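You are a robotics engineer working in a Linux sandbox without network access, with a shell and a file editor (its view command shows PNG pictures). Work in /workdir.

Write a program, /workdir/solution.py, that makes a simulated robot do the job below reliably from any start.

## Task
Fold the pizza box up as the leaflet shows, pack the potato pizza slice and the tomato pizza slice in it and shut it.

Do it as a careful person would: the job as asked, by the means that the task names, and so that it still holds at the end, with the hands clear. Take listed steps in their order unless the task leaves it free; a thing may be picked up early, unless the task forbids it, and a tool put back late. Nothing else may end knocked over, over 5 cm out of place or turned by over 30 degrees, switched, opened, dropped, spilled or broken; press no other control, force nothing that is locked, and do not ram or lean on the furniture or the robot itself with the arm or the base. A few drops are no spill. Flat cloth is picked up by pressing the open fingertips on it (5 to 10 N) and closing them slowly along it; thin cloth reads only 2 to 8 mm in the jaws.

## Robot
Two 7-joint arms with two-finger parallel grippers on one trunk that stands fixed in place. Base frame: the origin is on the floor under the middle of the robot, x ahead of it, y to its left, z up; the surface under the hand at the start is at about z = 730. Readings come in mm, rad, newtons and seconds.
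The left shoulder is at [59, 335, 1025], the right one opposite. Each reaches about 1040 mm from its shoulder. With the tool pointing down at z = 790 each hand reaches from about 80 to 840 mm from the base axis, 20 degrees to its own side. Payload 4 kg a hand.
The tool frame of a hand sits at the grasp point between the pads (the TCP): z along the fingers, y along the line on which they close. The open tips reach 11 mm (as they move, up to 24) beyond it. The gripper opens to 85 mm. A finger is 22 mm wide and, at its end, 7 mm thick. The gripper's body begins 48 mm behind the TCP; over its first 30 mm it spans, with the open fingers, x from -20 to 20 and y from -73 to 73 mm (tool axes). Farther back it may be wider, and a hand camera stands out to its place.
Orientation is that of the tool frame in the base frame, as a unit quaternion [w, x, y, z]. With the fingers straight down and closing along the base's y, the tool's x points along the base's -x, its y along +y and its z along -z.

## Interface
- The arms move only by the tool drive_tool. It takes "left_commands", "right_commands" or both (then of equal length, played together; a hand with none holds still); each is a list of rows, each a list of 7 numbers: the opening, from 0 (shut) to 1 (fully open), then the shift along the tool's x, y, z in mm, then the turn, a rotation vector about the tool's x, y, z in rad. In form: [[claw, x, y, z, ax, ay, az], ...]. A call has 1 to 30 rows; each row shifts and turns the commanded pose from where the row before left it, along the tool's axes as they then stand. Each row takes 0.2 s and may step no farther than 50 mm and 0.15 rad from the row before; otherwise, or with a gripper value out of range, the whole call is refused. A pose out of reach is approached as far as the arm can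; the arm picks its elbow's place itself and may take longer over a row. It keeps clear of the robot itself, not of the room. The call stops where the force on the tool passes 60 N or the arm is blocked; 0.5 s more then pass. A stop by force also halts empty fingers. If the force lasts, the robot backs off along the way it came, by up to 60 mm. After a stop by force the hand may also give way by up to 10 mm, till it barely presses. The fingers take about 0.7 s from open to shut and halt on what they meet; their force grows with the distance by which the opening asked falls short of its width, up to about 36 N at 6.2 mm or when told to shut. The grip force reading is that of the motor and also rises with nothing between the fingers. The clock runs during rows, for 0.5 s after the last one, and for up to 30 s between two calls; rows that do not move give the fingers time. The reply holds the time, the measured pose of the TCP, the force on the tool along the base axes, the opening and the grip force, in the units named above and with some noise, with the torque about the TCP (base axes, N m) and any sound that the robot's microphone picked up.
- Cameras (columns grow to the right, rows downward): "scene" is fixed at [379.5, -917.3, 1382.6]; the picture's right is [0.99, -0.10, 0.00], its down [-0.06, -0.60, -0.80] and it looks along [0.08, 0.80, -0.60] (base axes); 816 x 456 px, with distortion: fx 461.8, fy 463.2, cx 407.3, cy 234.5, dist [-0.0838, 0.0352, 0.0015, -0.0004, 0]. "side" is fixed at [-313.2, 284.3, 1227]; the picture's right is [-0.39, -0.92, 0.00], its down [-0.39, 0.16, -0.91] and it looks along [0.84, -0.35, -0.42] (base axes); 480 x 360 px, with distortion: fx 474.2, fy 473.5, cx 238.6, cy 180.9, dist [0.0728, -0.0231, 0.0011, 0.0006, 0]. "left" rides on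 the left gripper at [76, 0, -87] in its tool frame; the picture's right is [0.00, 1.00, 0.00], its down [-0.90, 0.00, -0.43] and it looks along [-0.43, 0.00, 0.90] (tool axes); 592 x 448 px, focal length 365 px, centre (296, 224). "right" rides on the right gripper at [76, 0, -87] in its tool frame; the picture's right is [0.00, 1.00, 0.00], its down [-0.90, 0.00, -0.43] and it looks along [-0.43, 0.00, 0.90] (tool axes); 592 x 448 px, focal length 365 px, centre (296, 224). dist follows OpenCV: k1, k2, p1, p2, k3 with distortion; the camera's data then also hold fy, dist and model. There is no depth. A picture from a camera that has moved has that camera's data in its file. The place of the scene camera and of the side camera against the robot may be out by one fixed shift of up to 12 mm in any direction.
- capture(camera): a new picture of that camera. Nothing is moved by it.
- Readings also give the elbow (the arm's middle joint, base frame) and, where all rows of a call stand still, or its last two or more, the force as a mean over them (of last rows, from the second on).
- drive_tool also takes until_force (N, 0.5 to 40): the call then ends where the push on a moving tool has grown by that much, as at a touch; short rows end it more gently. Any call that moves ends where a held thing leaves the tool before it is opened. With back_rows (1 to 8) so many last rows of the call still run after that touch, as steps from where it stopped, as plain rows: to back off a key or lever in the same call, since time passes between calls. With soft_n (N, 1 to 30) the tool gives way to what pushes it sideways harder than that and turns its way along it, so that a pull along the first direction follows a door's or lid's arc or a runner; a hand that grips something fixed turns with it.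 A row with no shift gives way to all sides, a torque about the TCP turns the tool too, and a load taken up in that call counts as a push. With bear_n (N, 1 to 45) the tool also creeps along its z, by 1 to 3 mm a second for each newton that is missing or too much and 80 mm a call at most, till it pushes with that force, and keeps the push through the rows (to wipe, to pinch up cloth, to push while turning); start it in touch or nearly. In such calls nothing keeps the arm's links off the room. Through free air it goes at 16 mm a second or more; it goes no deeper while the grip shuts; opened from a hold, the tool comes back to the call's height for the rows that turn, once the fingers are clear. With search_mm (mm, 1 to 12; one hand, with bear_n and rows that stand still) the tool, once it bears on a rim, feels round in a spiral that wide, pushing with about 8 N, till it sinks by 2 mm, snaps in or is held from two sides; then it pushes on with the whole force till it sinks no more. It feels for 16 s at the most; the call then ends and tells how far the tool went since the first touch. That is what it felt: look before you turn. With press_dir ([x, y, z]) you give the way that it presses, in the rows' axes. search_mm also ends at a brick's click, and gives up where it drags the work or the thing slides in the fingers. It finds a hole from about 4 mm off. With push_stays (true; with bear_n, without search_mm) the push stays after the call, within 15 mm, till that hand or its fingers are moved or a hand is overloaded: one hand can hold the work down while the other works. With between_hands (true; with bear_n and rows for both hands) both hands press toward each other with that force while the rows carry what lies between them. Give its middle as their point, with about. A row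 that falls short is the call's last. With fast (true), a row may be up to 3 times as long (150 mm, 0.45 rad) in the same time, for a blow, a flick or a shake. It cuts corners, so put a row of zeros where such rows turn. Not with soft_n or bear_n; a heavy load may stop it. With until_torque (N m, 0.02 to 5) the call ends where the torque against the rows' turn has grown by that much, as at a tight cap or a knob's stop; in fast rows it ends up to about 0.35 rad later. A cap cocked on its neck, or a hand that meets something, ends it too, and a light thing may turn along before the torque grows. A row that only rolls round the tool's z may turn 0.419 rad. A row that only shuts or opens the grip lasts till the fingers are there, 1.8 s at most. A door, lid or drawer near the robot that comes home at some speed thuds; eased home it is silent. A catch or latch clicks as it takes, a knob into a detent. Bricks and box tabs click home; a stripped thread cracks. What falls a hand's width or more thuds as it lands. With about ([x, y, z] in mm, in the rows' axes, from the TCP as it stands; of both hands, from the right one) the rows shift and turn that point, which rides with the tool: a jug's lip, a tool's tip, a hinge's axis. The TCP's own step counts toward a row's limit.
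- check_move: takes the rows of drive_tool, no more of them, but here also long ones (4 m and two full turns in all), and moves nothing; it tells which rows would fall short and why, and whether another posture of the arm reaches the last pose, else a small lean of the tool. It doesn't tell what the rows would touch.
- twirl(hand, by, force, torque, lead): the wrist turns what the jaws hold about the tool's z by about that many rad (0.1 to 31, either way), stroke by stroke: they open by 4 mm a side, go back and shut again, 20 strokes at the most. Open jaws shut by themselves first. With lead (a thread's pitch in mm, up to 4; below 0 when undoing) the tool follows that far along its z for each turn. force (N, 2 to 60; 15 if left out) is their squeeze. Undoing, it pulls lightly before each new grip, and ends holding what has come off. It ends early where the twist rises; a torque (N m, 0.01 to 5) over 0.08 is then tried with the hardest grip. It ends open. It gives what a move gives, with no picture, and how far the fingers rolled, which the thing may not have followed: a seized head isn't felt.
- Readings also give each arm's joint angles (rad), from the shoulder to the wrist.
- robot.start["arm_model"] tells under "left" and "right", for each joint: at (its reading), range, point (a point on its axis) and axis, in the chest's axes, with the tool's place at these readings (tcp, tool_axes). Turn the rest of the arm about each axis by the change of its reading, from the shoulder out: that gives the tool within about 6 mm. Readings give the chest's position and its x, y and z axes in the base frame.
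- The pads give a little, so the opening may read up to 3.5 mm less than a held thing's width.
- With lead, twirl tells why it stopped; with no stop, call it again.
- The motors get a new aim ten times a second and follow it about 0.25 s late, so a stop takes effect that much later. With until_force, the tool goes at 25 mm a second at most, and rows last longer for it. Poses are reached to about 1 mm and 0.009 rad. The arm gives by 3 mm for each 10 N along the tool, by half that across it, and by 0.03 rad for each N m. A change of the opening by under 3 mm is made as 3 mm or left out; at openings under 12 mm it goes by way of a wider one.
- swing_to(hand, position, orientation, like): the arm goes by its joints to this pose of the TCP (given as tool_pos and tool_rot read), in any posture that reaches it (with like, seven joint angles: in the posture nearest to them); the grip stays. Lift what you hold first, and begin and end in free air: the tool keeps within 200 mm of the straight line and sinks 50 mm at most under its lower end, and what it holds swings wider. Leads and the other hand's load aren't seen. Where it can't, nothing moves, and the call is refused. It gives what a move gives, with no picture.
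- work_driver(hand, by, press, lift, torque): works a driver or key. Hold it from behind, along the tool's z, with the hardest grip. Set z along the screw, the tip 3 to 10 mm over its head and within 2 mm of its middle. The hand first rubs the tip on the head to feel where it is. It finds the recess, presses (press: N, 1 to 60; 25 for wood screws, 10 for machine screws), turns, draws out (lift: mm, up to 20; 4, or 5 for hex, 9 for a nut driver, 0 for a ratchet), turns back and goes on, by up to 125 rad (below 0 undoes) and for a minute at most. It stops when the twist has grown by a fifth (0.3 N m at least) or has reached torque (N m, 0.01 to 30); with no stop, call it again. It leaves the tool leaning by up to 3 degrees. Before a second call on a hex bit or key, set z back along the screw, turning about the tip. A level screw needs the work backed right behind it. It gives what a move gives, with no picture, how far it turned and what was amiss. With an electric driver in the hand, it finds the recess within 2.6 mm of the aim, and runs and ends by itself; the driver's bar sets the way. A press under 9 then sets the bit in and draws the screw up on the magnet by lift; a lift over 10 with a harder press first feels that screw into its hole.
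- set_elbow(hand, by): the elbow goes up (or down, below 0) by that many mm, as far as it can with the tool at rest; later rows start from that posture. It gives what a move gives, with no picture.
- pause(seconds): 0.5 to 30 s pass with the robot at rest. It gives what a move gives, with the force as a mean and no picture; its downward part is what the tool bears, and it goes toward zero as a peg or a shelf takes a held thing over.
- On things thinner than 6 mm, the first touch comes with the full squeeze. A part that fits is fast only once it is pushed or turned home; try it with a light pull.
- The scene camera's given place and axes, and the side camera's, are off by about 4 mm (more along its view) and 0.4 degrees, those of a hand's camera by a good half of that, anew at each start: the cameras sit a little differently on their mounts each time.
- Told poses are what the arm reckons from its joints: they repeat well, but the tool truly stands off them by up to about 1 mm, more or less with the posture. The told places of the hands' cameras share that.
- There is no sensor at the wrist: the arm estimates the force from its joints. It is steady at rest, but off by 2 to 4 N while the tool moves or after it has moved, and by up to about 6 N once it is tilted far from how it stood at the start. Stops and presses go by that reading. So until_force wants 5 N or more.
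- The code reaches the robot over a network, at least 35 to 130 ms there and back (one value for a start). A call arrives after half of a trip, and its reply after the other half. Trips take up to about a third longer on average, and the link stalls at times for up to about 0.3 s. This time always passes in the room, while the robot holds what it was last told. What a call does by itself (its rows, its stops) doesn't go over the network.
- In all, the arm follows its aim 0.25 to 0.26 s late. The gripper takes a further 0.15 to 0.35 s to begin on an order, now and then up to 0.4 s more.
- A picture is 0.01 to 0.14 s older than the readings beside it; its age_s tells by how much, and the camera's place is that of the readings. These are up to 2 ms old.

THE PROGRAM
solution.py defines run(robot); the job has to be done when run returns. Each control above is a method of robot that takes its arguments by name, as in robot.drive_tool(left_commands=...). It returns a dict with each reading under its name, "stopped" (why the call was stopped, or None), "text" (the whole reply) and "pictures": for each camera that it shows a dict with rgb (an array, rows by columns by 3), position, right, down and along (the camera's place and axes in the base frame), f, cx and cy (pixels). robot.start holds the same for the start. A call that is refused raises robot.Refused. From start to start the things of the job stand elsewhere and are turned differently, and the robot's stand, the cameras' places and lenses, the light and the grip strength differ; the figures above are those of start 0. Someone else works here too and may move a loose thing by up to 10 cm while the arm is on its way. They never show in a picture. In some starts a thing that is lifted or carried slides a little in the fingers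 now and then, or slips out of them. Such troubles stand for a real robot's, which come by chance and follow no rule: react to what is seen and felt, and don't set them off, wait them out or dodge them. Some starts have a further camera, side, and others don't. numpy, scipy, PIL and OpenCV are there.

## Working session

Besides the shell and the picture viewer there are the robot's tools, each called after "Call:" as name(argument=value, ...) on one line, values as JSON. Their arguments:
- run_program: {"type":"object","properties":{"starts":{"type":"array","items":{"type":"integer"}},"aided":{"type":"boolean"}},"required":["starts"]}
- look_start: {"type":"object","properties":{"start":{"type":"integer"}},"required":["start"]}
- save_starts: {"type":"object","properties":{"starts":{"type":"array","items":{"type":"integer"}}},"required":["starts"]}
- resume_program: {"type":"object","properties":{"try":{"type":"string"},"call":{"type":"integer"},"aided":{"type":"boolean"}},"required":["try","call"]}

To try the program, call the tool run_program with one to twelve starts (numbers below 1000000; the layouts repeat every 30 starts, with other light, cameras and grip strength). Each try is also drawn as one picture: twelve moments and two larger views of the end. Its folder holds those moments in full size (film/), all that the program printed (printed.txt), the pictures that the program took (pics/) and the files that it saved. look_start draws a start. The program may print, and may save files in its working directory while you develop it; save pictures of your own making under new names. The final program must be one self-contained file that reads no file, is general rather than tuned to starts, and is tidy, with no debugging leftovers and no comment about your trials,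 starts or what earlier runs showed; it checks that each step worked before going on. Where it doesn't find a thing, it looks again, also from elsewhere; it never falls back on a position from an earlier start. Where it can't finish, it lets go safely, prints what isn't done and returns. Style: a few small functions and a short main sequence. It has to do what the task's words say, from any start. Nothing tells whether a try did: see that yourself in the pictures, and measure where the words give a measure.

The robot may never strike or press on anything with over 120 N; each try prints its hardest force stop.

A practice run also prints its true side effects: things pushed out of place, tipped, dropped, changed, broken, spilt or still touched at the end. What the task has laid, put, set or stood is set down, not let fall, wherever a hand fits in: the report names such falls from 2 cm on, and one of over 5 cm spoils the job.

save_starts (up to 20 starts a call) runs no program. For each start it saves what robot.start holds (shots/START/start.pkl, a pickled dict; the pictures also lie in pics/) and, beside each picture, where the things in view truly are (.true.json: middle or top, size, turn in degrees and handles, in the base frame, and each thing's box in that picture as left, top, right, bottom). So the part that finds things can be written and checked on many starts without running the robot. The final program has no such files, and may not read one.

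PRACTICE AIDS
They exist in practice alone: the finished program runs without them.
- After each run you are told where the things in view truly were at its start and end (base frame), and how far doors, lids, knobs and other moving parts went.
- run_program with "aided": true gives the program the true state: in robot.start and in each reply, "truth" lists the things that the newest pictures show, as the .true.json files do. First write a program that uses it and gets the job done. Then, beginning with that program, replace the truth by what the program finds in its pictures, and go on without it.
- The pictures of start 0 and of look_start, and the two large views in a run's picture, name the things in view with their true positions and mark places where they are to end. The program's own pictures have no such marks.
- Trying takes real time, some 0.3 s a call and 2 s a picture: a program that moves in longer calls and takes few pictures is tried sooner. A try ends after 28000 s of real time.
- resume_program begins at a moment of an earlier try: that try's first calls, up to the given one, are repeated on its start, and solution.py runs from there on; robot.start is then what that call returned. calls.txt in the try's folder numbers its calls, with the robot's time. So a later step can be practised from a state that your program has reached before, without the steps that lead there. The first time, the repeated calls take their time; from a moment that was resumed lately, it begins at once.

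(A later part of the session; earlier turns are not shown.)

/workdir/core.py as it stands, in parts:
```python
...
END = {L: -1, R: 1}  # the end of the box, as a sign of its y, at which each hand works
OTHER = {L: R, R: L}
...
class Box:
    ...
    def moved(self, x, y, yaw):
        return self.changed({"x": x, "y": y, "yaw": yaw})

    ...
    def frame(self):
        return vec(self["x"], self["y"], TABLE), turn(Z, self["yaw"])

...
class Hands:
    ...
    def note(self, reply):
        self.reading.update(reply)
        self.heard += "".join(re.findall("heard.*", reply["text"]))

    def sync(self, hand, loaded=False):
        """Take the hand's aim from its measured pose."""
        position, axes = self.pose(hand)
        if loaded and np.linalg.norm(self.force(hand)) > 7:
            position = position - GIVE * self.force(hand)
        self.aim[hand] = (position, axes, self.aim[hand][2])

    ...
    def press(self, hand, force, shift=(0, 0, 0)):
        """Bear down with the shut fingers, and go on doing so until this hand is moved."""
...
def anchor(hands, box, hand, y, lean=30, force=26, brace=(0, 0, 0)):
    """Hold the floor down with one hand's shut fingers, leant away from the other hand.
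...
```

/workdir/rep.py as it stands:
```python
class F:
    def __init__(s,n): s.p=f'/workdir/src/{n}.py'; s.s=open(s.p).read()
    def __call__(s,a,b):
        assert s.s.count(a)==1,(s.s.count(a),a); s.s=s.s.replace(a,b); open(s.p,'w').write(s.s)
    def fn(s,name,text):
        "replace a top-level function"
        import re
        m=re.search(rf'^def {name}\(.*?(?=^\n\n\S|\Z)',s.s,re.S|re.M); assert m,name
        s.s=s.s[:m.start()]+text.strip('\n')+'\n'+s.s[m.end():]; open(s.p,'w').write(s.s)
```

```bash
cd /workdir && grep -v "^\[" runs/068_start69/log.txt | cut -c1-120
```

```text
resumed /workdir/runs/066_start69/state.pkl
#### trial 32 0 0.3
  L 6,-5,35 [ -1.5 -38.   27.2] 0,0,0
  L 5,-5,35 [ -1.8 -37.8  27.2] -1,1,0
  L 6,-5,35 [ -1.1 -37.4  27.2] R -20,-3,-0 0,1,0
#### trial 32 0 0.6
  L 4,5,32 [ -0.5 -38.4  27.1] 0,1,0
  L 5,5,33 [ -0.5 -38.4  27.1] 0,1,0
  L 6,3,34 [  0.5 -39.   27.2] R -18,-3,-1 1,1,0
#### trial 32 0.3 0.6
  L 8,4,32 [ -0.5 -38.2  27.2] -1,1,0
  L 8,3,33 [ -0.6 -38.3  27.2] -1,1,0
  L 8,3,33 [ -0.7 -38.3  27.2] R -20,-2,-0 -1,1,0
#### trial 32 0.3 0.3
  L 9,-6,34 [ -1.4 -37.5  27.3] -1,1,0
  L 9,-5,34 [ -1.5 -37.7  27.3] -1,1,0
  L 10,-6,34 [ -1.  -37.3  27.3] R -21,-2,-0 -1,2,-1
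#### trial 32 0.3 0.6
  L 9,2,33 [ -1.  -38.7  27.4] 0,0,0
  L 9,1,33 [ -1.1 -38.7  27.4] 0,0,0
  L 9,1,33 [ -1.2 -38.8  27.4] R -18,-3,-1 0,0,0
#### trial 32 0.5 0.6
  L 11,0,34 [ -1.9 -38.2  27.3] 0,0,0
  L 11,0,34 [ -2.  -38.2  27.3] -1,0,0
  L 11,0,34 [ -2.2 -38.2  27.3] R -20,-3,0 -1,0,0
#### trial 32 0.3 0.45
  L 8,-2,34 [ -0.6 -38.1  27.4] 0,1,0
  L 7,-2,34 [ -0.7 -38.1  27.4] 0,1,0
  L 8,-2,35 [ -0.8 -38.   27.4] R -19,-2,-2 -1,1,0
#### trial 32 0.3 0.45
  L 10,-3,34 [ -0.9 -38.8  27.1] -1,1,0
  L 10,-3,34 [ -1.  -38.7  27.1] -1,1,0
  L 10,-3,34 [ -1.1 -38.7  27.1] R -20,-4,-1 -1,1,0
#### trial 32 0.3 0.45
  L 10,-3,34 [ -0.5 -38.5  27. ] 0,1,0
  L 10,-3,35 [ -0.6 -38.5  27. ] -1,1,0
  L 10,-3,35 [ -0.7 -38.4  27. ] R -20,-4,-1 -1,1,0
#### trial 32 0.3 0.45
  L 10,-4,35 [ -0.8 -38.1  27.4] -1,1,0
  L 10,-4,35 [ -0.8 -38.1  27.4] -1,1,0
  L 10,-4,35 [ -0.9 -38.   27.4] R -19,-4,-1 -1,1,0
END s-=0 s+=72 e--=0 e+-=-0 e-+=0 e++=-0 front=0 top=-0 inner=-0 back=0 lid=-0 w-=0 w+=0 flap=0
```

```bash
cd /workdir && python3 - <<'E'
from rep import F
f=F('c_motion')
a=f.s.index('    def press('); b=f.s.index('        self.sync(hand, loaded=True)\n        if "limit"')
f(f.s[a:b],'''    def press(self, hand, force, slant):
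        """Bear down with the shut fingers, and go on doing so until this hand is moved."""
        direction = (slant - Z) / np.linalg.norm(slant - Z) @ self.aim[hand][1]
        self.note(self.robot.drive_tool(**{hand + "_commands": [[0.0] * 7] * 7}, bear_n=force,
                                        push_stays=True, press_dir=direction.tolist()))
''')
f=F('d_steps')
f('force=26, brace=(0, 0, 0))','force=26, slant=(0, 0, 0))')
f('brace is a shift that sets the arm against the push that is to come.','A slant to the press sets the arm against the push that is to come.')
f('box.frame()[1] @ brace)','box.frame()[1] @ slant)')
f('''    force, brace = (40, 7) if hand == L else (31, 3.5)
    anchor(hands, box, OTHER[hand], -25 * END[hand], 35, force, brace * sx * X)
''','''    anchor(hands, box, OTHER[hand], -25 * END[hand], 35, 35, (0.4 * sx, -0.5 * END[hand], 0))
''')
f('hands.press(R, 36, box.frame()[1] @ (0, -4, 0))','hands.press(R, 36, box.frame()[1] @ (0, -0.2, 0))')
E
./build
```

```text
1312 core.py
```

Call:
run_program(starts=[83,84,85,86,87,88,89,69,78,81,77,66], aided=true)

```text
start 83: the program ran to its end; ended at 628 s after 281 calls; force stops 0; side effects: none; picture: runs/069_start83/film.png
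truly, at the start (base frame, mm): pizza box middle [390.0, -239.0, 731.0], turned 168.0 degrees; potato pizza slice middle [486.0, 115.0, 754.0], turned -135.0 degrees; pizza box inside top [389.0, -241.0, 733.0], turned 168.0 degrees; tomato pizza slice middle [420.0, 54.0, 754.0], turned -140.0 degrees; pizza box left back ear middle [474.0, -376.0, 731.0], turned to 0.0 degrees (shut 90.0, open 0.0); pizza box left side middle [499.0, -263.0, 731.0], turned to 0.0 degrees (shut 90.0, open 0.0); small serving board middle [453.0, 84.0, 736.0], turned -137.0 degrees; pizza box inner wall middle [426.0, -70.0, 731.0], turned to 0.0 degrees (shut 90.0, open 0.0); pizza box leaflet middle [714.0, -202.0, 863.0], turned -97.0 degrees; pizza box wall top middle [420.0, -97.0, 731.0], turned to -0.0 degrees (shut 90.0, open 0.0); pizza box right front ear middle [306.0, -100.0, 731.0], turned to -0.0 degrees (shut 90.0, open 0.0); pizza box front wall middle [414.0, -125.0, 731.0], turned to -0.0 degrees (shut 90.0, open 0.0); pizza box left lid wing middle [440.0, -487.0, 731.0], turned to 0.0 degrees (shut 90.0, open 0.0); pizza box back wall middle [365.0, -353.0, 731.0], turned to -0.0 degrees (shut 90.0, open 0.0); pizza box left front ear middle [524.0, -148.0, 731.0], turned to -0.0 degrees (shut 90.0, open 0.0); pizza box lid middle [341.0, -462.0, 731.0], turned to 0.0 degrees (shut 90.0, open 0.0)
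truly, at the end (base frame, mm): pizza box middle [409.0, -269.0, 731.0], turned 174.0 degrees; potato pizza slice middle [375.0, -265.0, 745.0], turned -6.0 degrees; pizza box inside top [409.0, -271.0, 733.0], turned 174.0 degrees; tomato pizza slice middle [444.0, -275.0, 745.0], turned -6.0 degrees; pizza box wall top middle [418.0, -181.0, 782.0], turned to 87.3 degrees (shut 90.0, open 0.0); pizza box front wall middle [419.0, -178.0, 757.0], turned to 89.5 degrees (shut 90.0, open 0.0); pizza box inner wall middle [418.0, -184.0, 757.0], turned to 93.1 degrees (shut 90.0, open 0.0); pizza box lid flap middle [418.0, -189.0, 755.0], turned to 84.0 degrees (shut 90.0, open 0.0); pizza box left front ear middle [475.0, -187.0, 757.0], turned to 89.6 degrees (shut 90.0, open 0.0); pizza box right front ear middle [361.0, -175.0, 757.0], turned to 89.6 degrees (shut 90.0, open 0.0); pizza box lid middle [408.0, -276.0, 779.0], turned to 94.4 degrees (shut 90.0, open 0.0); pizza box left lid wing middle [491.0, -282.0, 759.0], turned to 87.9 degrees (shut 90.0, open 0.0); pizza box right lid wing middle [326.0, -265.0, 759.0], turned to 87.9 degrees (shut 90.0, open 0.0); pizza box left side middle [495.0, -278.0, 757.0], turned to 89.6 degrees (shut 90.0, open 0.0); pizza box right side middle [323.0, -260.0, 757.0], turned to 89.6 degrees (shut 90.0, open 0.0); pizza box back wall middle [399.0, -361.0, 757.0], turned to 87.6 degrees (shut 90.0, open 0.0)
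truly, parts that move: pizza box left back ear turns from 90 (shut) to 0 (open) degrees: 0 at the start, -17.4 to 162.3 on the way, 89.5 at the end; pizza box left side turns from 90 (shut) to 0 (open) degrees: 0 at the start, 0 to 142.9 on the way, 89.6 at the end; pizza box inner wall turns from 90 (shut) to 0 (open) degrees: 0 at the start, 0 to 150.5 on the way, 93.1 at the end; pizza box wall top turns from 90 (shut) to 0 (open) degrees: -0 at the start, -0.3 to 91.3 on the way, 87.3 at the end; pizza box right front ear turns from 90 (shut) to 0 (open) degrees: -0 at the start, -14.1 to 161 on the way, 89.6 at the end; pizza box front wall turns from 90 (shut) to 0 (open) degrees: -0 at the start, -0.3 to 90.7 on the way, 89.5 at the end; pizza box left lid wing turns from 90 (shut) to 0 (open) degrees: 0 at the start, 0 to 146.7 on the way, 87.9 at the end; pizza box back wall turns from 90 (shut) to 0 (open) degrees: -0 at the start, -1.3 to 90.5 on the way, 87.6 at the end

start 84: the program ran to its end; ended at 661 s after 305 calls; force stops 0; side effects: none; picture: runs/069_start84/film.png
truly, at the start (base frame, mm): pizza box middle [539.0, -120.0, 731.0], turned -178.0 degrees; potato pizza slice middle [428.0, 241.0, 754.0], turned -3.0 degrees; pizza box inside top [539.0, -122.0, 733.0], turned -178.0 degrees; tomato pizza slice middle [518.0, 233.0, 754.0], turned -8.0 degrees; small serving board middle [473.0, 237.0, 736.0], turned -5.0 degrees; pizza box back wall middle [543.0, -237.0, 731.0], turned to -0.0 degrees (shut 90.0, open 0.0); pizza box right back ear middle [431.0, -239.0, 731.0], turned to 0.0 degrees (shut 90.0, open 0.0); pizza box inner wall middle [534.0, 53.0, 731.0], turned to 0.0 degrees (shut 90.0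, open 0.0); pizza box right side middle [427.0, -123.0, 731.0], turned to 0.0 degrees (shut 90.0, open 0.0); pizza box wall top middle [534.0, 25.0, 731.0], turned to -0.0 degrees (shut 90.0, open 0.0); pizza box lid middle [546.0, -348.0, 731.0], turned to 0.0 degrees (shut 90.0, open 0.0); pizza box left back ear middle [654.0, -233.0, 731.0], turned to 0.0 degrees (shut 90.0, open 0.0); pizza box right lid wing middle [445.0, -354.0, 731.0], turned to 0.0 degrees (shut 90.0, open 0.0); pizza box left side middle [651.0, -116.0, 731.0], turned to 0.0 degrees (shut 90.0, open 0.0); pizza box front wall middle [535.0, -3.0, 731.0], turned to -0.0 degrees (shut 90.0, open 0.0); pizza box left front ear middle [647.0, 1.0, 731.0], turned to -0.0 degrees (shut 90.0, open 0.0)
truly, at the end (base frame, mm): pizza box middle [439.0, -173.0, 731.0], turned 179.0 degrees; potato pizza slice middle [403.0, -173.0, 745.0], turned -2.0 degrees; pizza box inside top [439.0, -175.0, 733.0], turned 179.0 degrees; tomato pizza slice middle [475.0, -176.0, 745.0], turned -1.0 degrees; pizza box wall top middle [441.0, -84.0, 782.0], turned to 81.9 degrees (shut 90.0, open 0.0); pizza box inner wall middle [441.0, -88.0, 758.0], turned to 97.2 degrees (shut 90.0, open 0.0); pizza box front wall middle [441.0, -81.0, 757.0], turned to 89.5 degrees (shut 90.0, open 0.0); pizza box lid flap middle [441.0, -93.0, 754.0], turned to 85.4 degrees (shut 90.0, open 0.0); pizza box right front ear middle [384.0, -83.0, 757.0], turned to 89.6 degrees (shut 90.0, open 0.0); pizza box left front ear middle [499.0, -86.0, 757.0], turned to 89.6 degrees (shut 90.0, open 0.0); pizza box lid middle [439.0, -180.0, 778.0], turned to 94.3 degrees (shut 90.0, open 0.0); pizza box right lid wing middle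 [356.0, -175.0, 759.0], turned to 87.9 degrees (shut 90.0, open 0.0); pizza box left lid wing middle [522.0, -179.0, 759.0], turned to 87.9 degrees (shut 90.0, open 0.0); pizza box right side middle [352.0, -171.0, 757.0], turned to 89.6 degrees (shut 90.0, open 0.0); pizza box left side middle [526.0, -175.0, 757.0], turned to 89.6 degrees (shut 90.0, open 0.0); pizza box back wall middle [437.0, -265.0, 757.0], turned to 87.9 degrees (shut 90.0, open 0.0)
truly, parts that move: pizza box back wall turns from 90 (shut) to 0 (open) degrees: -0 at the start, -1.6 to 90.5 on the way, 87.9 at the end; pizza box right back ear turns from 90 (shut) to 0 (open) degrees: 0 at the start, -12.1 to 164.6 on the way, 89.5 at the end; pizza box inner wall turns from 90 (shut) to 0 (open) degrees: 0 at the start, 0 to 150.9 on the way, 97.2 at the end; pizza box right side turns from 90 (shut) to 0 (open) degrees: 0 at the start, 0 to 140.7 on the way, 89.6 at the end; pizza box wall top turns from 90 (shut) to 0 (open) degrees: -0 at the start, -1 to 84.9 on the way, 81.9 at the end; pizza box lid turns from 90 (shut) to 0 (open) degrees: 0 at the start, -0.2 to 94.3 on the way, 94.3 at the end; pizza box left back ear turns from 90 (shut) to 0 (open) degrees: 0 at the start, -14.3 to 164.6 on the way, 89.5 at the end; pizza box right lid wing turns from 90 (shut) to 0 (open) degrees: 0 at the start, 0 to 146.5 on the way, 87.9 at the end

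start 85: the program ran to its end; ended at 582 s after 264 calls; force stops 0; side effects: none; picture: runs/069_start85/film.png
truly, at the start (base frame, mm): pizza box middle [415.0, -196.0, 731.0], turned 170.0 degrees; potato pizza slice middle [382.0, 163.0, 754.0], turned 102.0 degrees; pizza box inside top [414.0, -197.0, 733.0], turned 170.0 degrees; tomato pizza slice middle [367.0, 252.0, 754.0], turned 97.0 degrees; pizza box leaflet middle [701.0, -183.0, 863.0], turned -91.0 degrees; small serving board middle [375.0, 207.0, 736.0], turned 100.0 degrees; pizza box left front ear middle [544.0, -99.0, 731.0], turned to -0.0 degrees (shut 90.0, open 0.0); pizza box left side middle [525.0, -214.0, 731.0], turned to 0.0 degrees (shut 90.0, open 0.0); pizza box front wall middle [434.0, -81.0, 731.0], turned to -0.0 degrees (shut 90.0, open 0.0); pizza box wall top middle [439.0, -53.0, 731.0], turned to -0.0 degrees (shut 90.0, open 0.0); pizza box inner wall middle [444.0, -25.0, 731.0], turned to 0.0 degrees (shut 90.0, open 0.0); pizza box left back ear middle [505.0, -329.0, 731.0], turned to 0.0 degrees (shut 90.0, open 0.0); pizza box back wall middle [395.0, -311.0, 731.0], turned to -0.0 degrees (shut 90.0, open 0.0); pizza box right front ear middle [324.0, -61.0, 731.0], turned to -0.0 degrees (shut 90.0, open 0.0); pizza box right side middle [304.0, -177.0, 731.0], turned to 0.0 degrees (shut 90.0, open 0.0); pizza box right back ear middle [285.0, -291.0, 731.0], turned to 0.0 degrees (shut 90.0, open 0.0)
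truly, at the end (base frame, mm): pizza box middle [442.0, -204.0, 731.0], turned 173.0 degrees; potato pizza slice middle [407.0, -203.0, 745.0], turned 173.0 degrees; pizza box inside top [442.0, -206.0, 733.0], turned 173.0 degrees; tomato pizza slice middle [476.0, -211.0, 745.0], turned 173.0 degrees; pizza box wall top middle [452.0, -116.0, 782.0], turned to 87.0 degrees (shut 90.0, open 0.0); pizza box front wall middle [453.0, -113.0, 757.0], turned to 89.5 degrees (shut 90.0, open 0.0); pizza box inner wall middle [452.0, -120.0, 757.0], turned to 92.9 degrees (shut 90.0, open 0.0); pizza box lid flap middle [452.0, -124.0, 755.0], turned to 84.5 degrees (shut 90.0, open 0.0); pizza box right front ear middle [395.0, -110.0, 757.0], turned to 89.6 degrees (shut 90.0, open 0.0); pizza box left front ear middle [510.0, -123.0, 757.0], turned to 89.6 degrees (shut 90.0, open 0.0); pizza box lid middle [442.0, -211.0, 779.0], turned to 94.3 degrees (shut 90.0, open 0.0); pizza box right lid wing middle [360.0, -199.0, 759.0], turned to 87.9 degrees (shut 90.0, open 0.0); pizza box left lid wing middle [524.0, -218.0, 759.0], turned to 87.9 degrees (shut 90.0, open 0.0); pizza box right side middle [356.0, -194.0, 757.0], turned to 89.6 degrees (shut 90.0, open 0.0); pizza box left side middle [529.0, -214.0, 757.0], turned to 89.6 degrees (shut 90.0, open 0.0); pizza box back wall middle [432.0, -296.0, 757.0], turned to 87.6 degrees (shut 90.0, open 0.0)
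truly, parts that move: pizza box left front ear turns from 90 (shut) to 0 (open) degrees: -0 at the start, -16.4 to 159.9 on the way, 89.6 at the end; pizza box left side turns from 90 (shut) to 0 (open) degrees: 0 at the start, 0 to 142.5 on the way, 89.6 at the end; pizza box front wall turns from 90 (shut) to 0 (open) degrees: -0 at the start, -0.2 to 91.1 on the way, 89.5 at the end; pizza box wall top turns from 90 (shut) to 0 (open) degrees: -0 at the start, -0.7 to 91.1 on the way, 87 at the end; pizza box inner wall turns from 90 (shut) to 0 (open) degrees: 0 at the start, 0 to 152.1 on the way, 92.9 at the end; pizza box left back ear turns from 90 (shut) to 0 (open) degrees: 0 at the start, -16.4 to 162.5 on the way, 89.5 at the end; pizza box back wall turns from 90 (shut) to 0 (open) degrees: -0 at the start, -1.6 to 90.5 on the way, 87.6 at the end; pizza box right front ear turns from 90 (shut) to 0 (open) degrees: -0 at the start, -16.4 to 160.1 on the way, 89.6 at the end

start 86: the program ran to its end; ended at 616 s after 289 calls; force stops 0; side effects: none; picture: runs/069_start86/film.png
truly, at the start (base frame, mm): pizza box middle [391.0, -158.0, 731.0], turned -180.0 degrees; potato pizza slice middle [302.0, 172.0, 754.0], turned -23.0 degrees; pizza box inside top [391.0, -160.0, 733.0], turned -180.0 degrees; tomato pizza slice middle [384.0, 134.0, 754.0], turned -28.0 degrees; pizza box left back ear middle [503.0, -273.0, 731.0], turned to 0.0 degrees (shut 90.0, open 0.0); pizza box left lid wing middle [494.0, -389.0, 731.0], turned to 0.0 degrees (shut 90.0, open 0.0); pizza box leaflet middle [689.0, -131.0, 863.0], turned -101.0 degrees; pizza box back wall middle [391.0, -275.0, 731.0], turned to -0.0 degrees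 (shut 90.0, open 0.0); pizza box lid middle [392.0, -386.0, 731.0], turned to 0.0 degrees (shut 90.0, open 0.0); pizza box left side middle [502.0, -157.0, 731.0], turned to 0.0 degrees (shut 90.0, open 0.0); small serving board middle [343.0, 153.0, 736.0], turned -25.0 degrees; pizza box lid flap middle [393.0, -493.0, 731.0], turned to 0.0 degrees (shut 90.0, open 0.0); pizza box inner wall middle [389.0, 15.0, 731.0], turned to 0.0 degrees (shut 90.0, open 0.0); pizza box right lid wing middle [291.0, -390.0, 731.0], turned to 0.0 degrees (shut 90.0, open 0.0); pizza box right back ear middle [280.0, -275.0, 731.0], turned to 0.0 degrees (shut 90.0, open 0.0); pizza box wall top middle [389.0, -13.0, 731.0], turned to -0.0 degrees (shut 90.0, open 0.0)
truly, at the end (base frame, mm): pizza box middle [376.0, -306.0, 731.0], turned 176.0 degrees; potato pizza slice middle [341.0, -306.0, 745.0], turned -4.0 degrees; pizza box inside top [376.0, -308.0, 733.0], turned 176.0 degrees; pizza box wall top middle [382.0, -218.0, 782.0], turned to 87.0 degrees (shut 90.0, open 0.0); pizza box front wall middle [382.0, -215.0, 757.0], turned to 89.4 degrees (shut 90.0, open 0.0); pizza box inner wall middle [382.0, -222.0, 757.0], turned to 92.2 degrees (shut 90.0, open 0.0); pizza box lid flap middle [382.0, -226.0, 754.0], turned to 85.1 degrees (shut 90.0, open 0.0); pizza box left front ear middle [439.0, -222.0, 757.0], turned to 89.6 degrees (shut 90.0, open 0.0); pizza box lid middle [375.0, -313.0, 778.0], turned to 94.6 degrees (shut 90.0, open 0.0); pizza box right lid wing middle [293.0, -305.0, 759.0], turned to 87.9 degrees (shut 90.0, open 0.0); pizza box left lid wing middle [458.0, -317.0, 759.0], turned to 87.9 degrees (shut 90.0, open 0.0); pizza box right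 side middle [289.0, -300.0, 757.0], turned to 89.6 degrees (shut 90.0, open 0.0); pizza box left side middle [462.0, -313.0, 757.0], turned to 89.6 degrees (shut 90.0, open 0.0); pizza box back wall middle [369.0, -399.0, 757.0], turned to 87.6 degrees (shut 90.0, open 0.0); pizza box right back ear middle [311.0, -390.0, 757.0], turned to 89.6 degrees (shut 90.0, open 0.0); pizza box left back ear middle [428.0, -399.0, 757.0], turned to 89.6 degrees (shut 90.0, open 0.0)
truly, parts that move: pizza box left back ear turns from 90 (shut) to 0 (open) degrees: 0 at the start, -17 to 162.5 on the way, 89.6 at the end; pizza box left lid wing turns from 90 (shut) to 0 (open) degrees: 0 at the start, 0 to 146 on the way, 87.9 at the end; pizza box back wall turns from 90 (shut) to 0 (open) degrees: -0 at the start, -1 to 90.5 on the way, 87.6 at the end; pizza box lid turns from 90 (shut) to 0 (open) degrees: 0 at the start, -0.1 to 94.6 on the way, 94.6 at the end; pizza box left side turns from 90 (shut) to 0 (open) degrees: 0 at the start, 0 to 142.7 on the way, 89.6 at the end; pizza box lid flap turns from 90 (shut) to 0 (open) degrees: 0 at the start, -36.3 to 108.1 on the way, 85.1 at the end; pizza box inner wall turns from 90 (shut) to 0 (open) degrees: 0 at the start, 0 to 151.2 on the way, 92.2 at the end; pizza box right lid wing turns from 90 (shut) to 0 (open) degrees: 0 at the start, 0 to 146 on the way, 87.9 at the end

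start 87: the program ran to its end; ended at 682 s after 308 calls; force stops 0; side effects: none; picture: runs/069_start87/film.png
truly, at the start (base frame, mm): pizza box middle [451.0, -241.0, 731.0], turned 160.0 degrees; potato pizza slice middle [384.0, 127.0, 754.0], turned -29.0 degrees; pizza box inside top [451.0, -243.0, 733.0], turned 160.0 degrees; tomato pizza slice middle [461.0, 81.0, 754.0], turned -34.0 degrees; pizza box left back ear middle [516.0, -389.0, 731.0], turned to 0.0 degrees (shut 90.0, open 0.0); pizza box back wall middle [411.0, -351.0, 731.0], turned to -0.0 degrees (shut 90.0, open 0.0); pizza box left lid wing middle [467.0, -494.0, 731.0], turned to 0.0 degrees (shut 90.0, open 0.0); pizza box lid middle [373.0, -456.0, 731.0], turned to 0.0 degrees (shut 90.0, open 0.0); pizza box left side middle [556.0, -280.0, 731.0], turned to 0.0 degrees (shut 90.0, open 0.0); pizza box right back ear middle [307.0, -312.0, 731.0], turned to 0.0 degrees (shut 90.0, open 0.0); pizza box right lid wing middle [276.0, -424.0, 731.0], turned to 0.0 degrees (shut 90.0, open 0.0); pizza box lid flap middle [336.0, -556.0, 731.0], turned to 0.0 degrees (shut 90.0, open 0.0); small serving board middle [423.0, 104.0, 736.0], turned -31.0 degrees; pizza box right side middle [346.0, -203.0, 731.0], turned to 0.0 degrees (shut 90.0, open 0.0); pizza box left front ear middle [596.0, -169.0, 731.0], turned to -0.0 degrees (shut 90.0, open 0.0); pizza box inner wall middle [510.0, -79.0, 731.0], turned to 0.0 degrees (shut 90.0, open 0.0)
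truly, at the end (base frame, mm): pizza box middle [417.0, -246.0, 731.0], turned 174.0 degrees; potato pizza slice middle [383.0, -245.0, 745.0], turned -7.0 degrees; pizza box inside top [417.0, -247.0, 733.0], turned 174.0 degrees; tomato pizza slice middle [452.0, -253.0, 745.0], turned -6.0 degrees; pizza box wall top middle [427.0, -158.0, 782.0], turned to 87.1 degrees (shut 90.0, open 0.0); pizza box front wall middle [427.0, -154.0, 757.0], turned to 89.5 degrees (shut 90.0, open 0.0); pizza box inner wall middle [426.0, -161.0, 757.0], turned to 92.8 degrees (shut 90.0, open 0.0); pizza box lid flap middle [426.0, -166.0, 755.0], turned to 84.5 degrees (shut 90.0, open 0.0); pizza box right front ear middle [370.0, -151.0, 757.0], turned to 89.6 degrees (shut 90.0, open 0.0); pizza box left front ear middle [484.0, -164.0, 757.0], turned to 89.6 degrees (shut 90.0, open 0.0); pizza box lid middle [416.0, -253.0, 779.0], turned to 94.3 degrees (shut 90.0, open 0.0); pizza box right lid wing middle [334.0, -241.0, 759.0], turned to 87.9 degrees (shut 90.0, open 0.0); pizza box left lid wing middle [499.0, -259.0, 759.0], turned to 87.9 degrees (shut 90.0, open 0.0); pizza box right side middle [331.0, -236.0, 757.0], turned to 89.6 degrees (shut 90.0, open 0.0); pizza box left side middle [503.0, -255.0, 757.0], turned to 89.6 degrees (shut 90.0, open 0.0); pizza box back wall middle [407.0, -338.0, 757.0], turned to 87.6 degrees (shut 90.0, open 0.0)
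truly, parts that move: pizza box left back ear turns from 90 (shut) to 0 (open) degrees: 0 at the start, -19.7 to 163.2 on the way, 89.5 at the end; pizza box back wall turns from 90 (shut) to 0 (open) degrees: -0 at the start, -1.3 to 90.5 on the way, 87.6 at the end; pizza box left lid wing turns from 90 (shut) to 0 (open) degrees: 0 at the start, -0.3 to 139.9 on the way, 87.9 at the end; pizza box lid turns from 90 (shut) to 0 (open) degrees: 0 at the start, -2.2 to 94.4 on the way, 94.3 at the end; pizza box left side turns from 90 (shut) to 0 (open) degrees: 0 at the start, 0 to 143.9 on the way, 89.6 at the end; pizza box right back ear turns from 90 (shut) to 0 (open) degrees: 0 at the start, -17.8 to 163 on the way, 89.5 at the end; pizza box right lid wing turns from 90 (shut) to 0 (open) degrees: 0 at the start, 0 to 142.3 on the way, 87.9 at the end; pizza box lid flap turns from 90 (shut) to 0 (open) degrees: 0 at the start, -21.7 to 107.5 on the way, 84.5 at the end

start 88: the program ran to its end; ended at 646 s after 300 calls; force stops 0; side effects: none; picture: runs/069_start88/film.png
truly, at the start (base frame, mm): pizza box middle [377.0, -30.0, 731.0], turned -159.0 degrees; potato pizza slice middle [472.0, 300.0, 754.0], turned -164.0 degrees; pizza box inside top [378.0, -32.0, 733.0], turned -159.0 degrees; tomato pizza slice middle [385.0, 278.0, 754.0], turned -169.0 degrees; small serving board middle [429.0, 289.0, 736.0], turned -166.0 degrees; pizza box right side middle [273.0, -70.0, 731.0], turned to 0.0 degrees (shut 90.0, open 0.0); pizza box front wall middle [336.0, 79.0, 731.0], turned to -0.0 degrees (shut 90.0, open 0.0); pizza box left side middle [482.0, 9.0, 731.0], turned to 0.0 degrees (shut 90.0, open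 0.0); pizza box back wall middle [419.0, -140.0, 731.0], turned to -0.0 degrees (shut 90.0, open 0.0); pizza box wall top middle [326.0, 105.0, 731.0], turned to -0.0 degrees (shut 90.0, open 0.0); pizza box right front ear middle [232.0, 40.0, 731.0], turned to -0.0 degrees (shut 90.0, open 0.0); pizza box left front ear middle [440.0, 119.0, 731.0], turned to -0.0 degrees (shut 90.0, open 0.0); pizza box right back ear middle [314.0, -179.0, 731.0], turned to 0.0 degrees (shut 90.0, open 0.0); pizza box left back ear middle [523.0, -100.0, 731.0], turned to 0.0 degrees (shut 90.0, open 0.0); pizza box inner wall middle [316.0, 132.0, 731.0], turned to 0.0 degrees (shut 90.0, open 0.0); pizza box lid middle [458.0, -244.0, 731.0], turned to 0.0 degrees (shut 90.0, open 0.0)
truly, at the end (base frame, mm): pizza box middle [434.0, -213.0, 731.0], turned 175.0 degrees; potato pizza slice middle [400.0, -212.0, 745.0], turned 175.0 degrees; pizza box inside top [434.0, -215.0, 733.0], turned 175.0 degrees; tomato pizza slice middle [469.0, -220.0, 745.0], turned 175.0 degrees; pizza box wall top middle [443.0, -125.0, 782.0], turned to 81.5 degrees (shut 90.0, open 0.0); pizza box inner wall middle [442.0, -128.0, 758.0], turned to 98.2 degrees (shut 90.0, open 0.0); pizza box front wall middle [443.0, -122.0, 757.0], turned to 89.5 degrees (shut 90.0, open 0.0); pizza box lid flap middle [442.0, -133.0, 756.0], turned to 85.1 degrees (shut 90.0, open 0.0); pizza box left front ear middle [500.0, -130.0, 757.0], turned to 89.6 degrees (shut 90.0, open 0.0); pizza box right front ear middle [386.0, -120.0, 757.0], turned to 89.6 degrees (shut 90.0, open 0.0); pizza box lid middle [434.0, -220.0, 779.0], turned to 94.0 degrees (shut 90.0, open 0.0); pizza box left lid wing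 middle [516.0, -225.0, 759.0], turned to 87.9 degrees (shut 90.0, open 0.0); pizza box right lid wing middle [352.0, -209.0, 759.0], turned to 87.9 degrees (shut 90.0, open 0.0); pizza box left side middle [521.0, -221.0, 757.0], turned to 89.5 degrees (shut 90.0, open 0.0); pizza box right side middle [348.0, -205.0, 757.0], turned to 89.5 degrees (shut 90.0, open 0.0); pizza box back wall middle [426.0, -305.0, 757.0], turned to 87.7 degrees (shut 90.0, open 0.0)
truly, parts that move: pizza box right side turns from 90 (shut) to 0 (open) degrees: 0 at the start, 0 to 141.5 on the way, 89.5 at the end; pizza box front wall turns from 90 (shut) to 0 (open) degrees: -0 at the start, -0.2 to 90.6 on the way, 89.5 at the end; pizza box left side turns from 90 (shut) to 0 (open) degrees: 0 at the start, 0 to 142.5 on the way, 89.5 at the end; pizza box back wall turns from 90 (shut) to 0 (open) degrees: -0 at the start, -1.3 to 90.5 on the way, 87.7 at the end; pizza box wall top turns from 90 (shut) to 0 (open) degrees: -0 at the start, -1 to 84.1 on the way, 81.5 at the end; pizza box right front ear turns from 90 (shut) to 0 (open) degrees: -0 at the start, -14 to 160.3 on the way, 89.6 at the end; pizza box left front ear turns from 90 (shut) to 0 (open) degrees: -0 at the start, -16.4 to 159.4 on the way, 89.6 at the end; pizza box right back ear turns from 90 (shut) to 0 (open) degrees: 0 at the start, -13.9 to 163 on the way, 89.4 at the end

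start 89: the program ran to its end; ended at 671 s after 306 calls; force stops 0; side effects: none; picture: runs/069_start89/film.png
truly, at the start (base frame, mm): pizza box middle [442.0, -124.0, 731.0], turned 149.0 degrees; potato pizza slice middle [528.0, 131.0, 754.0], turned 49.0 degrees; pizza box inside top [441.0, -126.0, 733.0], turned 149.0 degrees; tomato pizza slice middle [590.0, 196.0, 754.0], turned 44.0 degrees; pizza box left side middle [538.0, -182.0, 731.0], turned to 0.0 degrees (shut 90.0, open 0.0); pizza box left back ear middle [478.0, -281.0, 731.0], turned to 0.0 degrees (shut 90.0, open 0.0); pizza box back wall middle [382.0, -225.0, 731.0], turned to -0.0 degrees (shut 90.0, open 0.0); pizza box leaflet middle [745.0, -239.0, 863.0], turned -85.0 degrees; pizza box left front ear middle [598.0, -81.0, 731.0], turned to -0.0 degrees (shut 90.0, open 0.0); pizza box left lid wing middle [410.0, -375.0, 731.0], turned to 0.0 degrees (shut 90.0, open 0.0); pizza box front wall middle [502.0, -24.0, 731.0], turned to -0.0 degrees (shut 90.0, open 0.0); pizza box lid middle [325.0, -320.0, 731.0], turned to -0.0 degrees (shut 90.0, open 0.0); pizza box right side middle [346.0, -67.0, 731.0], turned to 0.0 degrees (shut 90.0, open 0.0); pizza box wall top middle [516.0, 0.0, 731.0], turned to -0.0 degrees (shut 90.0, open 0.0); pizza box right back ear middle [286.0, -167.0, 731.0], turned to 0.0 degrees (shut 90.0, open 0.0); pizza box right front ear middle [406.0, 34.0, 731.0], turned to -0.0 degrees (shut 90.0, open 0.0)
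truly, at the end (base frame, mm): pizza box middle [447.0, -174.0, 731.0], turned 175.0 degrees; potato pizza slice middle [414.0, -172.0, 745.0], turned 176.0 degrees; pizza box inside top [447.0, -175.0, 733.0], turned 175.0 degrees; tomato pizza slice middle [482.0, -181.0, 745.0], turned 174.0 degrees; pizza box wall top middle [454.0, -85.0, 782.0], turned to 84.5 degrees (shut 90.0, open 0.0); pizza box inner wall middle [454.0, -89.0, 758.0], turned to 95.0 degrees (shut 90.0, open 0.0); pizza box front wall middle [455.0, -82.0, 757.0], turned to 89.5 degrees (shut 90.0, open 0.0); pizza box lid flap middle [454.0, -94.0, 755.0], turned to 85.1 degrees (shut 90.0, open 0.0); pizza box left front ear middle [512.0, -90.0, 757.0], turned to 89.6 degrees (shut 90.0, open 0.0); pizza box right front ear middle [397.0, -81.0, 757.0], turned to 89.6 degrees (shut 90.0, open 0.0); pizza box lid middle [447.0, -181.0, 779.0], turned to 94.2 degrees (shut 90.0, open 0.0); pizza box left lid wing middle [529.0, -185.0, 759.0], turned to 87.9 degrees (shut 90.0, open 0.0); pizza box right lid wing middle [364.0, -171.0, 759.0], turned to 87.9 degrees (shut 90.0, open 0.0); pizza box left side middle [534.0, -181.0, 757.0], turned to 89.6 degrees (shut 90.0, open 0.0); pizza box right side middle [361.0, -167.0, 757.0], turned to 89.6 degrees (shut 90.0, open 0.0); pizza box back wall middle [440.0, -266.0, 757.0], turned to 87.6 degrees (shut 90.0, open 0.0)
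truly, parts that move: pizza box left side turns from 90 (shut) to 0 (open) degrees: 0 at the start, 0 to 142.4 on the way, 89.6 at the end; pizza box left back ear turns from 90 (shut) to 0 (open) degrees: 0 at the start, -16 to 161.3 on the way, 89.5 at the end; pizza box back wall turns from 90 (shut) to 0 (open) degrees: -0 at the start, -1.8 to 90.5 on the way, 87.6 at the end; pizza box left front ear turns from 90 (shut) to 0 (open) degrees: -0 at the start, -16.1 to 160.8 on the way, 89.6 at the end; pizza box left lid wing turns from 90 (shut) to 0 (open) degrees: 0 at the start, -0.1 to 146.8 on the way, 87.9 at the end; pizza box front wall turns from 90 (shut) to 0 (open) degrees: -0 at the start, -0.3 to 90.6 on the way, 89.5 at the end; pizza box lid turns from 90 (shut) to 0 (open) degrees: -0 at the start, -0.3 to 94.3 on the way, 94.2 at the end; pizza box right side turns from 90 (shut) to 0 (open) degrees: 0 at the start, 0 to 144.3 on the way, 89.6 at the end

start 69: the program ran to its end; ended at 724 s after 330 calls; force stops 0; side effects: none; picture: runs/069_start69/film.png
truly, at the start (base frame, mm): pizza box middle [538.0, -248.0, 731.0], turned 144.0 degrees; potato pizza slice middle [588.0, 201.0, 754.0], turned -124.0 degrees; pizza box inside top [537.0, -249.0, 733.0], turned 144.0 degrees; tomato pizza slice middle [535.0, 128.0, 754.0], turned -129.0 degrees; pizza box left back ear middle [560.0, -407.0, 731.0], turned to 0.0 degrees (shut 90.0, open 0.0); pizza box back wall middle [470.0, -342.0, 731.0], turned to -0.0 degrees (shut 90.0, open 0.0); pizza box left side middle [629.0, -313.0, 731.0], turned to -0.0 degrees (shut 90.0, open 0.0); pizza box left lid wing middle [484.0, -495.0, 731.0], turned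 to 0.0 degrees (shut 90.0, open 0.0); small serving board middle [562.0, 164.0, 736.0], turned -126.0 degrees; pizza box lid middle [404.0, -432.0, 731.0], turned to -0.0 degrees (shut 90.0, open 0.0); pizza box right back ear middle [380.0, -276.0, 731.0], turned to 0.0 degrees (shut 90.0, open 0.0); pizza box right front ear middle [517.0, -87.0, 731.0], turned to -0.0 degrees (shut 90.0, open 0.0); pizza box right lid wing middle [320.0, -375.0, 731.0], turned to 0.0 degrees (shut 90.0, open 0.0); pizza box right side middle [448.0, -182.0, 731.0], turned to 0.0 degrees (shut 90.0, open 0.0); pizza box left front ear middle [698.0, -218.0, 731.0], turned to -0.0 degrees (shut 90.0, open 0.0); pizza box lid flap middle [341.0, -518.0, 731.0], turned to 0.0 degrees (shut 90.0, open 0.0)
truly, at the end (base frame, mm): pizza box middle [496.0, -212.0, 731.0], turned 172.0 degrees; potato pizza slice middle [461.0, -205.0, 745.0], turned -8.0 degrees; pizza box inside top [496.0, -214.0, 733.0], turned 172.0 degrees; tomato pizza slice middle [531.0, -218.0, 745.0], turned -8.0 degrees; pizza box wall top middle [509.0, -125.0, 782.0], turned to 81.7 degrees (shut 90.0, open 0.0); pizza box inner wall middle [509.0, -128.0, 758.0], turned to 97.6 degrees (shut 90.0, open 0.0); pizza box front wall middle [510.0, -121.0, 757.0], turned to 89.5 degrees (shut 90.0, open 0.0); pizza box lid flap middle [508.0, -133.0, 754.0], turned to 85.1 degrees (shut 90.0, open 0.0); pizza box left front ear middle [566.0, -133.0, 757.0], turned to 89.6 degrees (shut 90.0, open 0.0); pizza box right front ear middle [453.0, -116.0, 757.0], turned to 89.6 degrees (shut 90.0, open 0.0); pizza box lid middle [495.0, -219.0, 778.0], turned to 94.5 degrees (shut 90.0, open 0.0); pizza box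 left lid wing middle [577.0, -229.0, 759.0], turned to 87.9 degrees (shut 90.0, open 0.0); pizza box right lid wing middle [414.0, -204.0, 759.0], turned to 87.9 degrees (shut 90.0, open 0.0); pizza box left side middle [582.0, -225.0, 757.0], turned to 89.6 degrees (shut 90.0, open 0.0); pizza box right side middle [411.0, -199.0, 757.0], turned to 89.6 degrees (shut 90.0, open 0.0); pizza box back wall middle [483.0, -304.0, 757.0], turned to 87.7 degrees (shut 90.0, open 0.0)
truly, parts that move: pizza box left back ear turns from 90 (shut) to 0 (open) degrees: 0 at the start, -16.1 to 167.4 on the way, 89.5 at the end; pizza box back wall turns from 90 (shut) to 0 (open) degrees: -0 at the start, -1 to 90.5 on the way, 87.7 at the end; pizza box left side turns from 90 (shut) to 0 (open) degrees: -0 at the start, -0 to 142.4 on the way, 89.6 at the end; pizza box left lid wing turns from 90 (shut) to 0 (open) degrees: 0 at the start, -0.1 to 144.2 on the way, 87.9 at the end; pizza box lid turns from 90 (shut) to 0 (open) degrees: -0 at the start, -0.3 to 94.5 on the way, 94.5 at the end; pizza box right back ear turns from 90 (shut) to 0 (open) degrees: 0 at the start, -11.7 to 165.6 on the way, 89.5 at the end; pizza box right front ear turns from 90 (shut) to 0 (open) degrees: -0 at the start, -11.8 to 163.6 on the way, 89.6 at the end; pizza box right lid wing turns from 90 (shut) to 0 (open) degrees: 0 at the start, 0 to 145 on the way, 87.9 at the end

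start 78: the program ran to its end; ended at 620 s after 290 calls; force stops 0; side effects: none; picture: runs/069_start78/film.png
truly, at the start (base frame, mm): pizza box middle [440.0, -202.0, 731.0], turned 153.0 degrees; potato pizza slice middle [494.0, 188.0, 754.0], turned -118.0 degrees; pizza box inside top [439.0, -204.0, 733.0], turned 153.0 degrees; tomato pizza slice middle [449.0, 110.0, 754.0], turned -123.0 degrees; small serving board middle [472.0, 149.0, 736.0], turned -120.0 degrees; pizza box left side middle [540.0, -253.0, 731.0], turned to 0.0 degrees (shut 90.0, open 0.0); pizza box left back ear middle [487.0, -356.0, 731.0], turned to 0.0 degrees (shut 90.0, open 0.0); pizza box back wall middle [387.0, -307.0, 731.0], turned to -0.0 degrees (shut 90.0, open 0.0); pizza box left front ear middle [592.0, -147.0, 731.0], turned to -0.0 degrees (shut 90.0, open 0.0); pizza box front wall middle [492.0, -98.0, 731.0], turned to -0.0 degrees (shut 90.0, open 0.0); pizza box leaflet middle [742.0, -213.0, 863.0], turned -111.0 degrees; pizza box right side middle [340.0, -152.0, 731.0], turned to 0.0 degrees (shut 90.0, open 0.0); pizza box wall top middle [505.0, -73.0, 731.0], turned to -0.0 degrees (shut 90.0, open 0.0); pizza box right back ear middle [288.0, -256.0, 731.0], turned to 0.0 degrees (shut 90.0, open 0.0); pizza box inner wall middle [517.0, -48.0, 731.0], turned to 0.0 degrees (shut 90.0, open 0.0); pizza box left lid wing middle [427.0, -455.0, 731.0], turned to 0.0 degrees (shut 90.0, open 0.0)
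truly, at the end (base frame, mm): pizza box middle [445.0, -217.0, 731.0], turned 171.0 degrees; potato pizza slice middle [411.0, -211.0, 745.0], turned -8.0 degrees; pizza box inside top [445.0, -218.0, 733.0], turned 171.0 degrees; tomato pizza slice middle [479.0, -226.0, 745.0], turned -8.0 degrees; pizza box wall top middle [458.0, -129.0, 782.0], turned to 86.1 degrees (shut 90.0, open 0.0); pizza box front wall middle [459.0, -126.0, 757.0], turned to 89.4 degrees (shut 90.0, open 0.0); pizza box inner wall middle [457.0, -133.0, 757.0], turned to 93.3 degrees (shut 90.0, open 0.0); pizza box lid flap middle [457.0, -137.0, 754.0], turned to 84.9 degrees (shut 90.0, open 0.0); pizza box left front ear middle [515.0, -138.0, 757.0], turned to 89.6 degrees (shut 90.0, open 0.0); pizza box right front ear middle [401.0, -121.0, 757.0], turned to 89.6 degrees (shut 90.0, open 0.0); pizza box lid middle [444.0, -224.0, 778.0], turned to 94.6 degrees (shut 90.0, open 0.0); pizza box left lid wing middle [526.0, -233.0, 759.0], turned to 87.9 degrees (shut 90.0, open 0.0); pizza box right lid wing middle [362.0, -209.0, 759.0], turned to 87.9 degrees (shut 90.0, open 0.0); pizza box left side middle [531.0, -230.0, 757.0], turned to 89.6 degrees (shut 90.0, open 0.0); pizza box right side middle [359.0, -204.0, 757.0], turned to 89.6 degrees (shut 90.0, open 0.0); pizza box back wall middle [431.0, -308.0, 757.0], turned to 87.6 degrees (shut 90.0, open 0.0)
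truly, parts that move: pizza box left side turns from 90 (shut) to 0 (open) degrees: 0 at the start, 0 to 142.3 on the way, 89.6 at the end; pizza box left back ear turns from 90 (shut) to 0 (open) degrees: 0 at the start, -15.6 to 161.6 on the way, 89.6 at the end; pizza box back wall turns from 90 (shut) to 0 (open) degrees: -0 at the start, -1.7 to 90.5 on the way, 87.6 at the end; pizza box left front ear turns from 90 (shut) to 0 (open) degrees: -0 at the start, -15.6 to 160.1 on the way, 89.6 at the end; pizza box front wall turns from 90 (shut) to 0 (open) degrees: -0 at the start, -0.2 to 90.6 on the way, 89.4 at the end; pizza box right side turns from 90 (shut) to 0 (open) degrees: 0 at the start, 0 to 141.9 on the way, 89.6 at the end; pizza box wall top turns from 90 (shut) to 0 (open) degrees: -0 at the start, -1.4 to 90.6 on the way, 86.1 at the end; pizza box right back ear turns from 90 (shut) to 0 (open) degrees: 0 at the start, -14.6 to 161.7 on the way, 89.6 at the end

start 81: the program ran to its end; ended at 626 s after 288 calls; force stops 0; side effects: pizza slice broken; picture: runs/069_start81/film.png
truly, at the start (base frame, mm): pizza box middle [520.0, -71.0, 731.0], turned 154.0 degrees; potato pizza slice middle [639.0, 263.0, 754.0], turned -162.0 degrees; pizza box inside top [519.0, -73.0, 733.0], turned 154.0 degrees; tomato pizza slice middle [553.0, 238.0, 754.0], turned -167.0 degrees; pizza box left side middle [620.0, -120.0, 731.0], turned to 0.0 degrees (shut 90.0, open 0.0); pizza box back wall middle [469.0, -176.0, 731.0], turned to -0.0 degrees (shut 90.0, open 0.0); pizza box left back ear middle [569.0, -225.0, 731.0], turned to 0.0 degrees (shut 90.0, open 0.0); small serving board middle [596.0, 251.0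, 736.0], turned -164.0 degrees; pizza box right side middle [420.0, -22.0, 731.0], turned to 0.0 degrees (shut 90.0, open 0.0); pizza box front wall middle [571.0, 34.0, 731.0], turned to -0.0 degrees (shut 90.0, open 0.0); pizza box right back ear middle [369.0, -127.0, 731.0], turned to 0.0 degrees (shut 90.0, open 0.0); pizza box left front ear middle [672.0, -15.0, 731.0], turned to -0.0 degrees (shut 90.0, open 0.0); pizza box wall top middle [584.0, 59.0, 731.0], turned to -0.0 degrees (shut 90.0, open 0.0); pizza box right front ear middle [472.0, 83.0, 731.0], turned to -0.0 degrees (shut 90.0, open 0.0); pizza box lid middle [420.0, -276.0, 731.0], turned to 0.0 degrees (shut 90.0, open 0.0); pizza box inner wall middle [596.0, 84.0, 731.0], turned to 0.0 degrees (shut 90.0, open 0.0)
truly, at the end (base frame, mm): pizza box middle [445.0, -171.0, 731.0], turned 177.0 degrees; potato pizza slice middle [411.0, -172.0, 745.0], turned 176.0 degrees; pizza box inside top [445.0, -172.0, 733.0], turned 177.0 degrees; tomato pizza slice middle [480.0, -180.0, 745.0], turned 177.0 degrees; pizza box wall top middle [450.0, -82.0, 782.0], turned to 80.3 degrees (shut 90.0, open 0.0); pizza box inner wall middle [449.0, -86.0, 758.0], turned to 98.8 degrees (shut 90.0, open 0.0); pizza box front wall middle [450.0, -79.0, 757.0], turned to 89.5 degrees (shut 90.0, open 0.0); pizza box lid flap middle [449.0, -90.0, 756.0], turned to 85.6 degrees (shut 90.0, open 0.0); pizza box left front ear middle [507.0, -85.0, 757.0], turned to 89.6 degrees (shut 90.0, open 0.0); pizza box right front ear middle [392.0, -80.0, 757.0], turned to 89.6 degrees (shut 90.0, open 0.0); pizza box lid middle [445.0, -178.0, 779.0], turned to 94.0 degrees (shut 90.0, open 0.0); pizza box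 left lid wing middle [528.0, -179.0, 759.0], turned to 87.9 degrees (shut 90.0, open 0.0); pizza box right lid wing middle [363.0, -171.0, 759.0], turned to 87.9 degrees (shut 90.0, open 0.0); pizza box left side middle [532.0, -175.0, 757.0], turned to 89.5 degrees (shut 90.0, open 0.0); pizza box right side middle [359.0, -167.0, 757.0], turned to 89.5 degrees (shut 90.0, open 0.0); pizza box back wall middle [441.0, -263.0, 757.0], turned to 87.6 degrees (shut 90.0, open 0.0)
truly, parts that move: pizza box left side turns from 90 (shut) to 0 (open) degrees: 0 at the start, 0 to 142.3 on the way, 89.5 at the end; pizza box back wall turns from 90 (shut) to 0 (open) degrees: -0 at the start, -1.9 to 90.5 on the way, 87.6 at the end; pizza box left back ear turns from 90 (shut) to 0 (open) degrees: 0 at the start, -15.4 to 162.9 on the way, 89.7 at the end; pizza box right side turns from 90 (shut) to 0 (open) degrees: 0 at the start, 0 to 140 on the way, 89.5 at the end; pizza box front wall turns from 90 (shut) to 0 (open) degrees: -0 at the start, -0.2 to 90.7 on the way, 89.5 at the end; pizza box right back ear turns from 90 (shut) to 0 (open) degrees: 0 at the start, -10.8 to 161.7 on the way, 89.8 at the end; pizza box left front ear turns from 90 (shut) to 0 (open) degrees: -0 at the start, -15.4 to 160.5 on the way, 89.6 at the end; pizza box wall top turns from 90 (shut) to 0 (open) degrees: -0 at the start, -0.5 to 82.8 on the way, 80.3 at the end

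start 77: the program ran to its end; ended at 620 s after 290 calls; force stops 0; side effects: none; picture: runs/069_start77/film.png
truly, at the start (base frame, mm): pizza box middle [422.0, -81.0, 731.0], turned 165.0 degrees; potato pizza slice middle [474.0, 309.0, 754.0], turned -158.0 degrees; pizza box inside top [422.0, -83.0, 733.0], turned 165.0 degrees; tomato pizza slice middle [390.0, 278.0, 754.0], turned -163.0 degrees; small serving board middle [432.0, 293.0, 736.0], turned -160.0 degrees; pizza box back wall middle [392.0, -194.0, 731.0], turned to -0.0 degrees (shut 90.0, open 0.0); pizza box left side middle [530.0, -110.0, 731.0], turned to 0.0 degrees (shut 90.0, open 0.0); pizza box left back ear middle [500.0, -222.0, 731.0], turned to 0.0 degrees (shut 90.0, open 0.0); pizza box leaflet middle [703.0, -110.0, 863.0], turned -86.0 degrees; pizza box inner wall middle [466.0, 86.0, 731.0], turned to 0.0 degrees (shut 90.0, open 0.0); pizza box right side middle [314.0, -53.0, 731.0], turned to 0.0 degrees (shut 90.0, open 0.0); pizza box front wall middle [452.0, 32.0, 731.0], turned to -0.0 degrees (shut 90.0, open 0.0); pizza box right back ear middle [285.0, -165.0, 731.0], turned to 0.0 degrees (shut 90.0, open 0.0); pizza box left front ear middle [560.0, 4.0, 731.0], turned to -0.0 degrees (shut 90.0, open 0.0); pizza box wall top middle [459.0, 59.0, 731.0], turned to -0.0 degrees (shut 90.0, open 0.0); pizza box lid middle [364.0, -302.0, 731.0], turned to 0.0 degrees (shut 90.0, open 0.0)
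truly, at the end (base frame, mm): pizza box middle [435.0, -212.0, 731.0], turned 174.0 degrees; potato pizza slice middle [400.0, -208.0, 745.0], turned 172.0 degrees; pizza box inside top [435.0, -213.0, 733.0], turned 174.0 degrees; tomato pizza slice middle [470.0, -220.0, 745.0], turned 174.0 degrees; pizza box wall top middle [445.0, -124.0, 782.0], turned to 81.6 degrees (shut 90.0, open 0.0); pizza box inner wall middle [444.0, -127.0, 758.0], turned to 98.6 degrees (shut 90.0, open 0.0); pizza box front wall middle [445.0, -120.0, 757.0], turned to 89.6 degrees (shut 90.0, open 0.0); pizza box lid flap middle [444.0, -131.0, 756.0], turned to 84.4 degrees (shut 90.0, open 0.0); pizza box left front ear middle [502.0, -130.0, 757.0], turned to 89.6 degrees (shut 90.0, open 0.0); pizza box right front ear middle [388.0, -117.0, 757.0], turned to 89.6 degrees (shut 90.0, open 0.0); pizza box lid middle [434.0, -219.0, 779.0], turned to 94.1 degrees (shut 90.0, open 0.0); pizza box left lid wing middle [517.0, -225.0, 759.0], turned to 87.9 degrees (shut 90.0, open 0.0); pizza box right lid wing middle [352.0, -207.0, 759.0], turned to 87.9 degrees (shut 90.0, open 0.0); pizza box left side middle [521.0, -221.0, 757.0], turned to 89.5 degrees (shut 90.0, open 0.0); pizza box right side middle [349.0, -202.0, 757.0], turned to 89.5 degrees (shut 90.0, open 0.0); pizza box back wall middle [425.0, -304.0, 757.0], turned to 87.6 degrees (shut 90.0, open 0.0)
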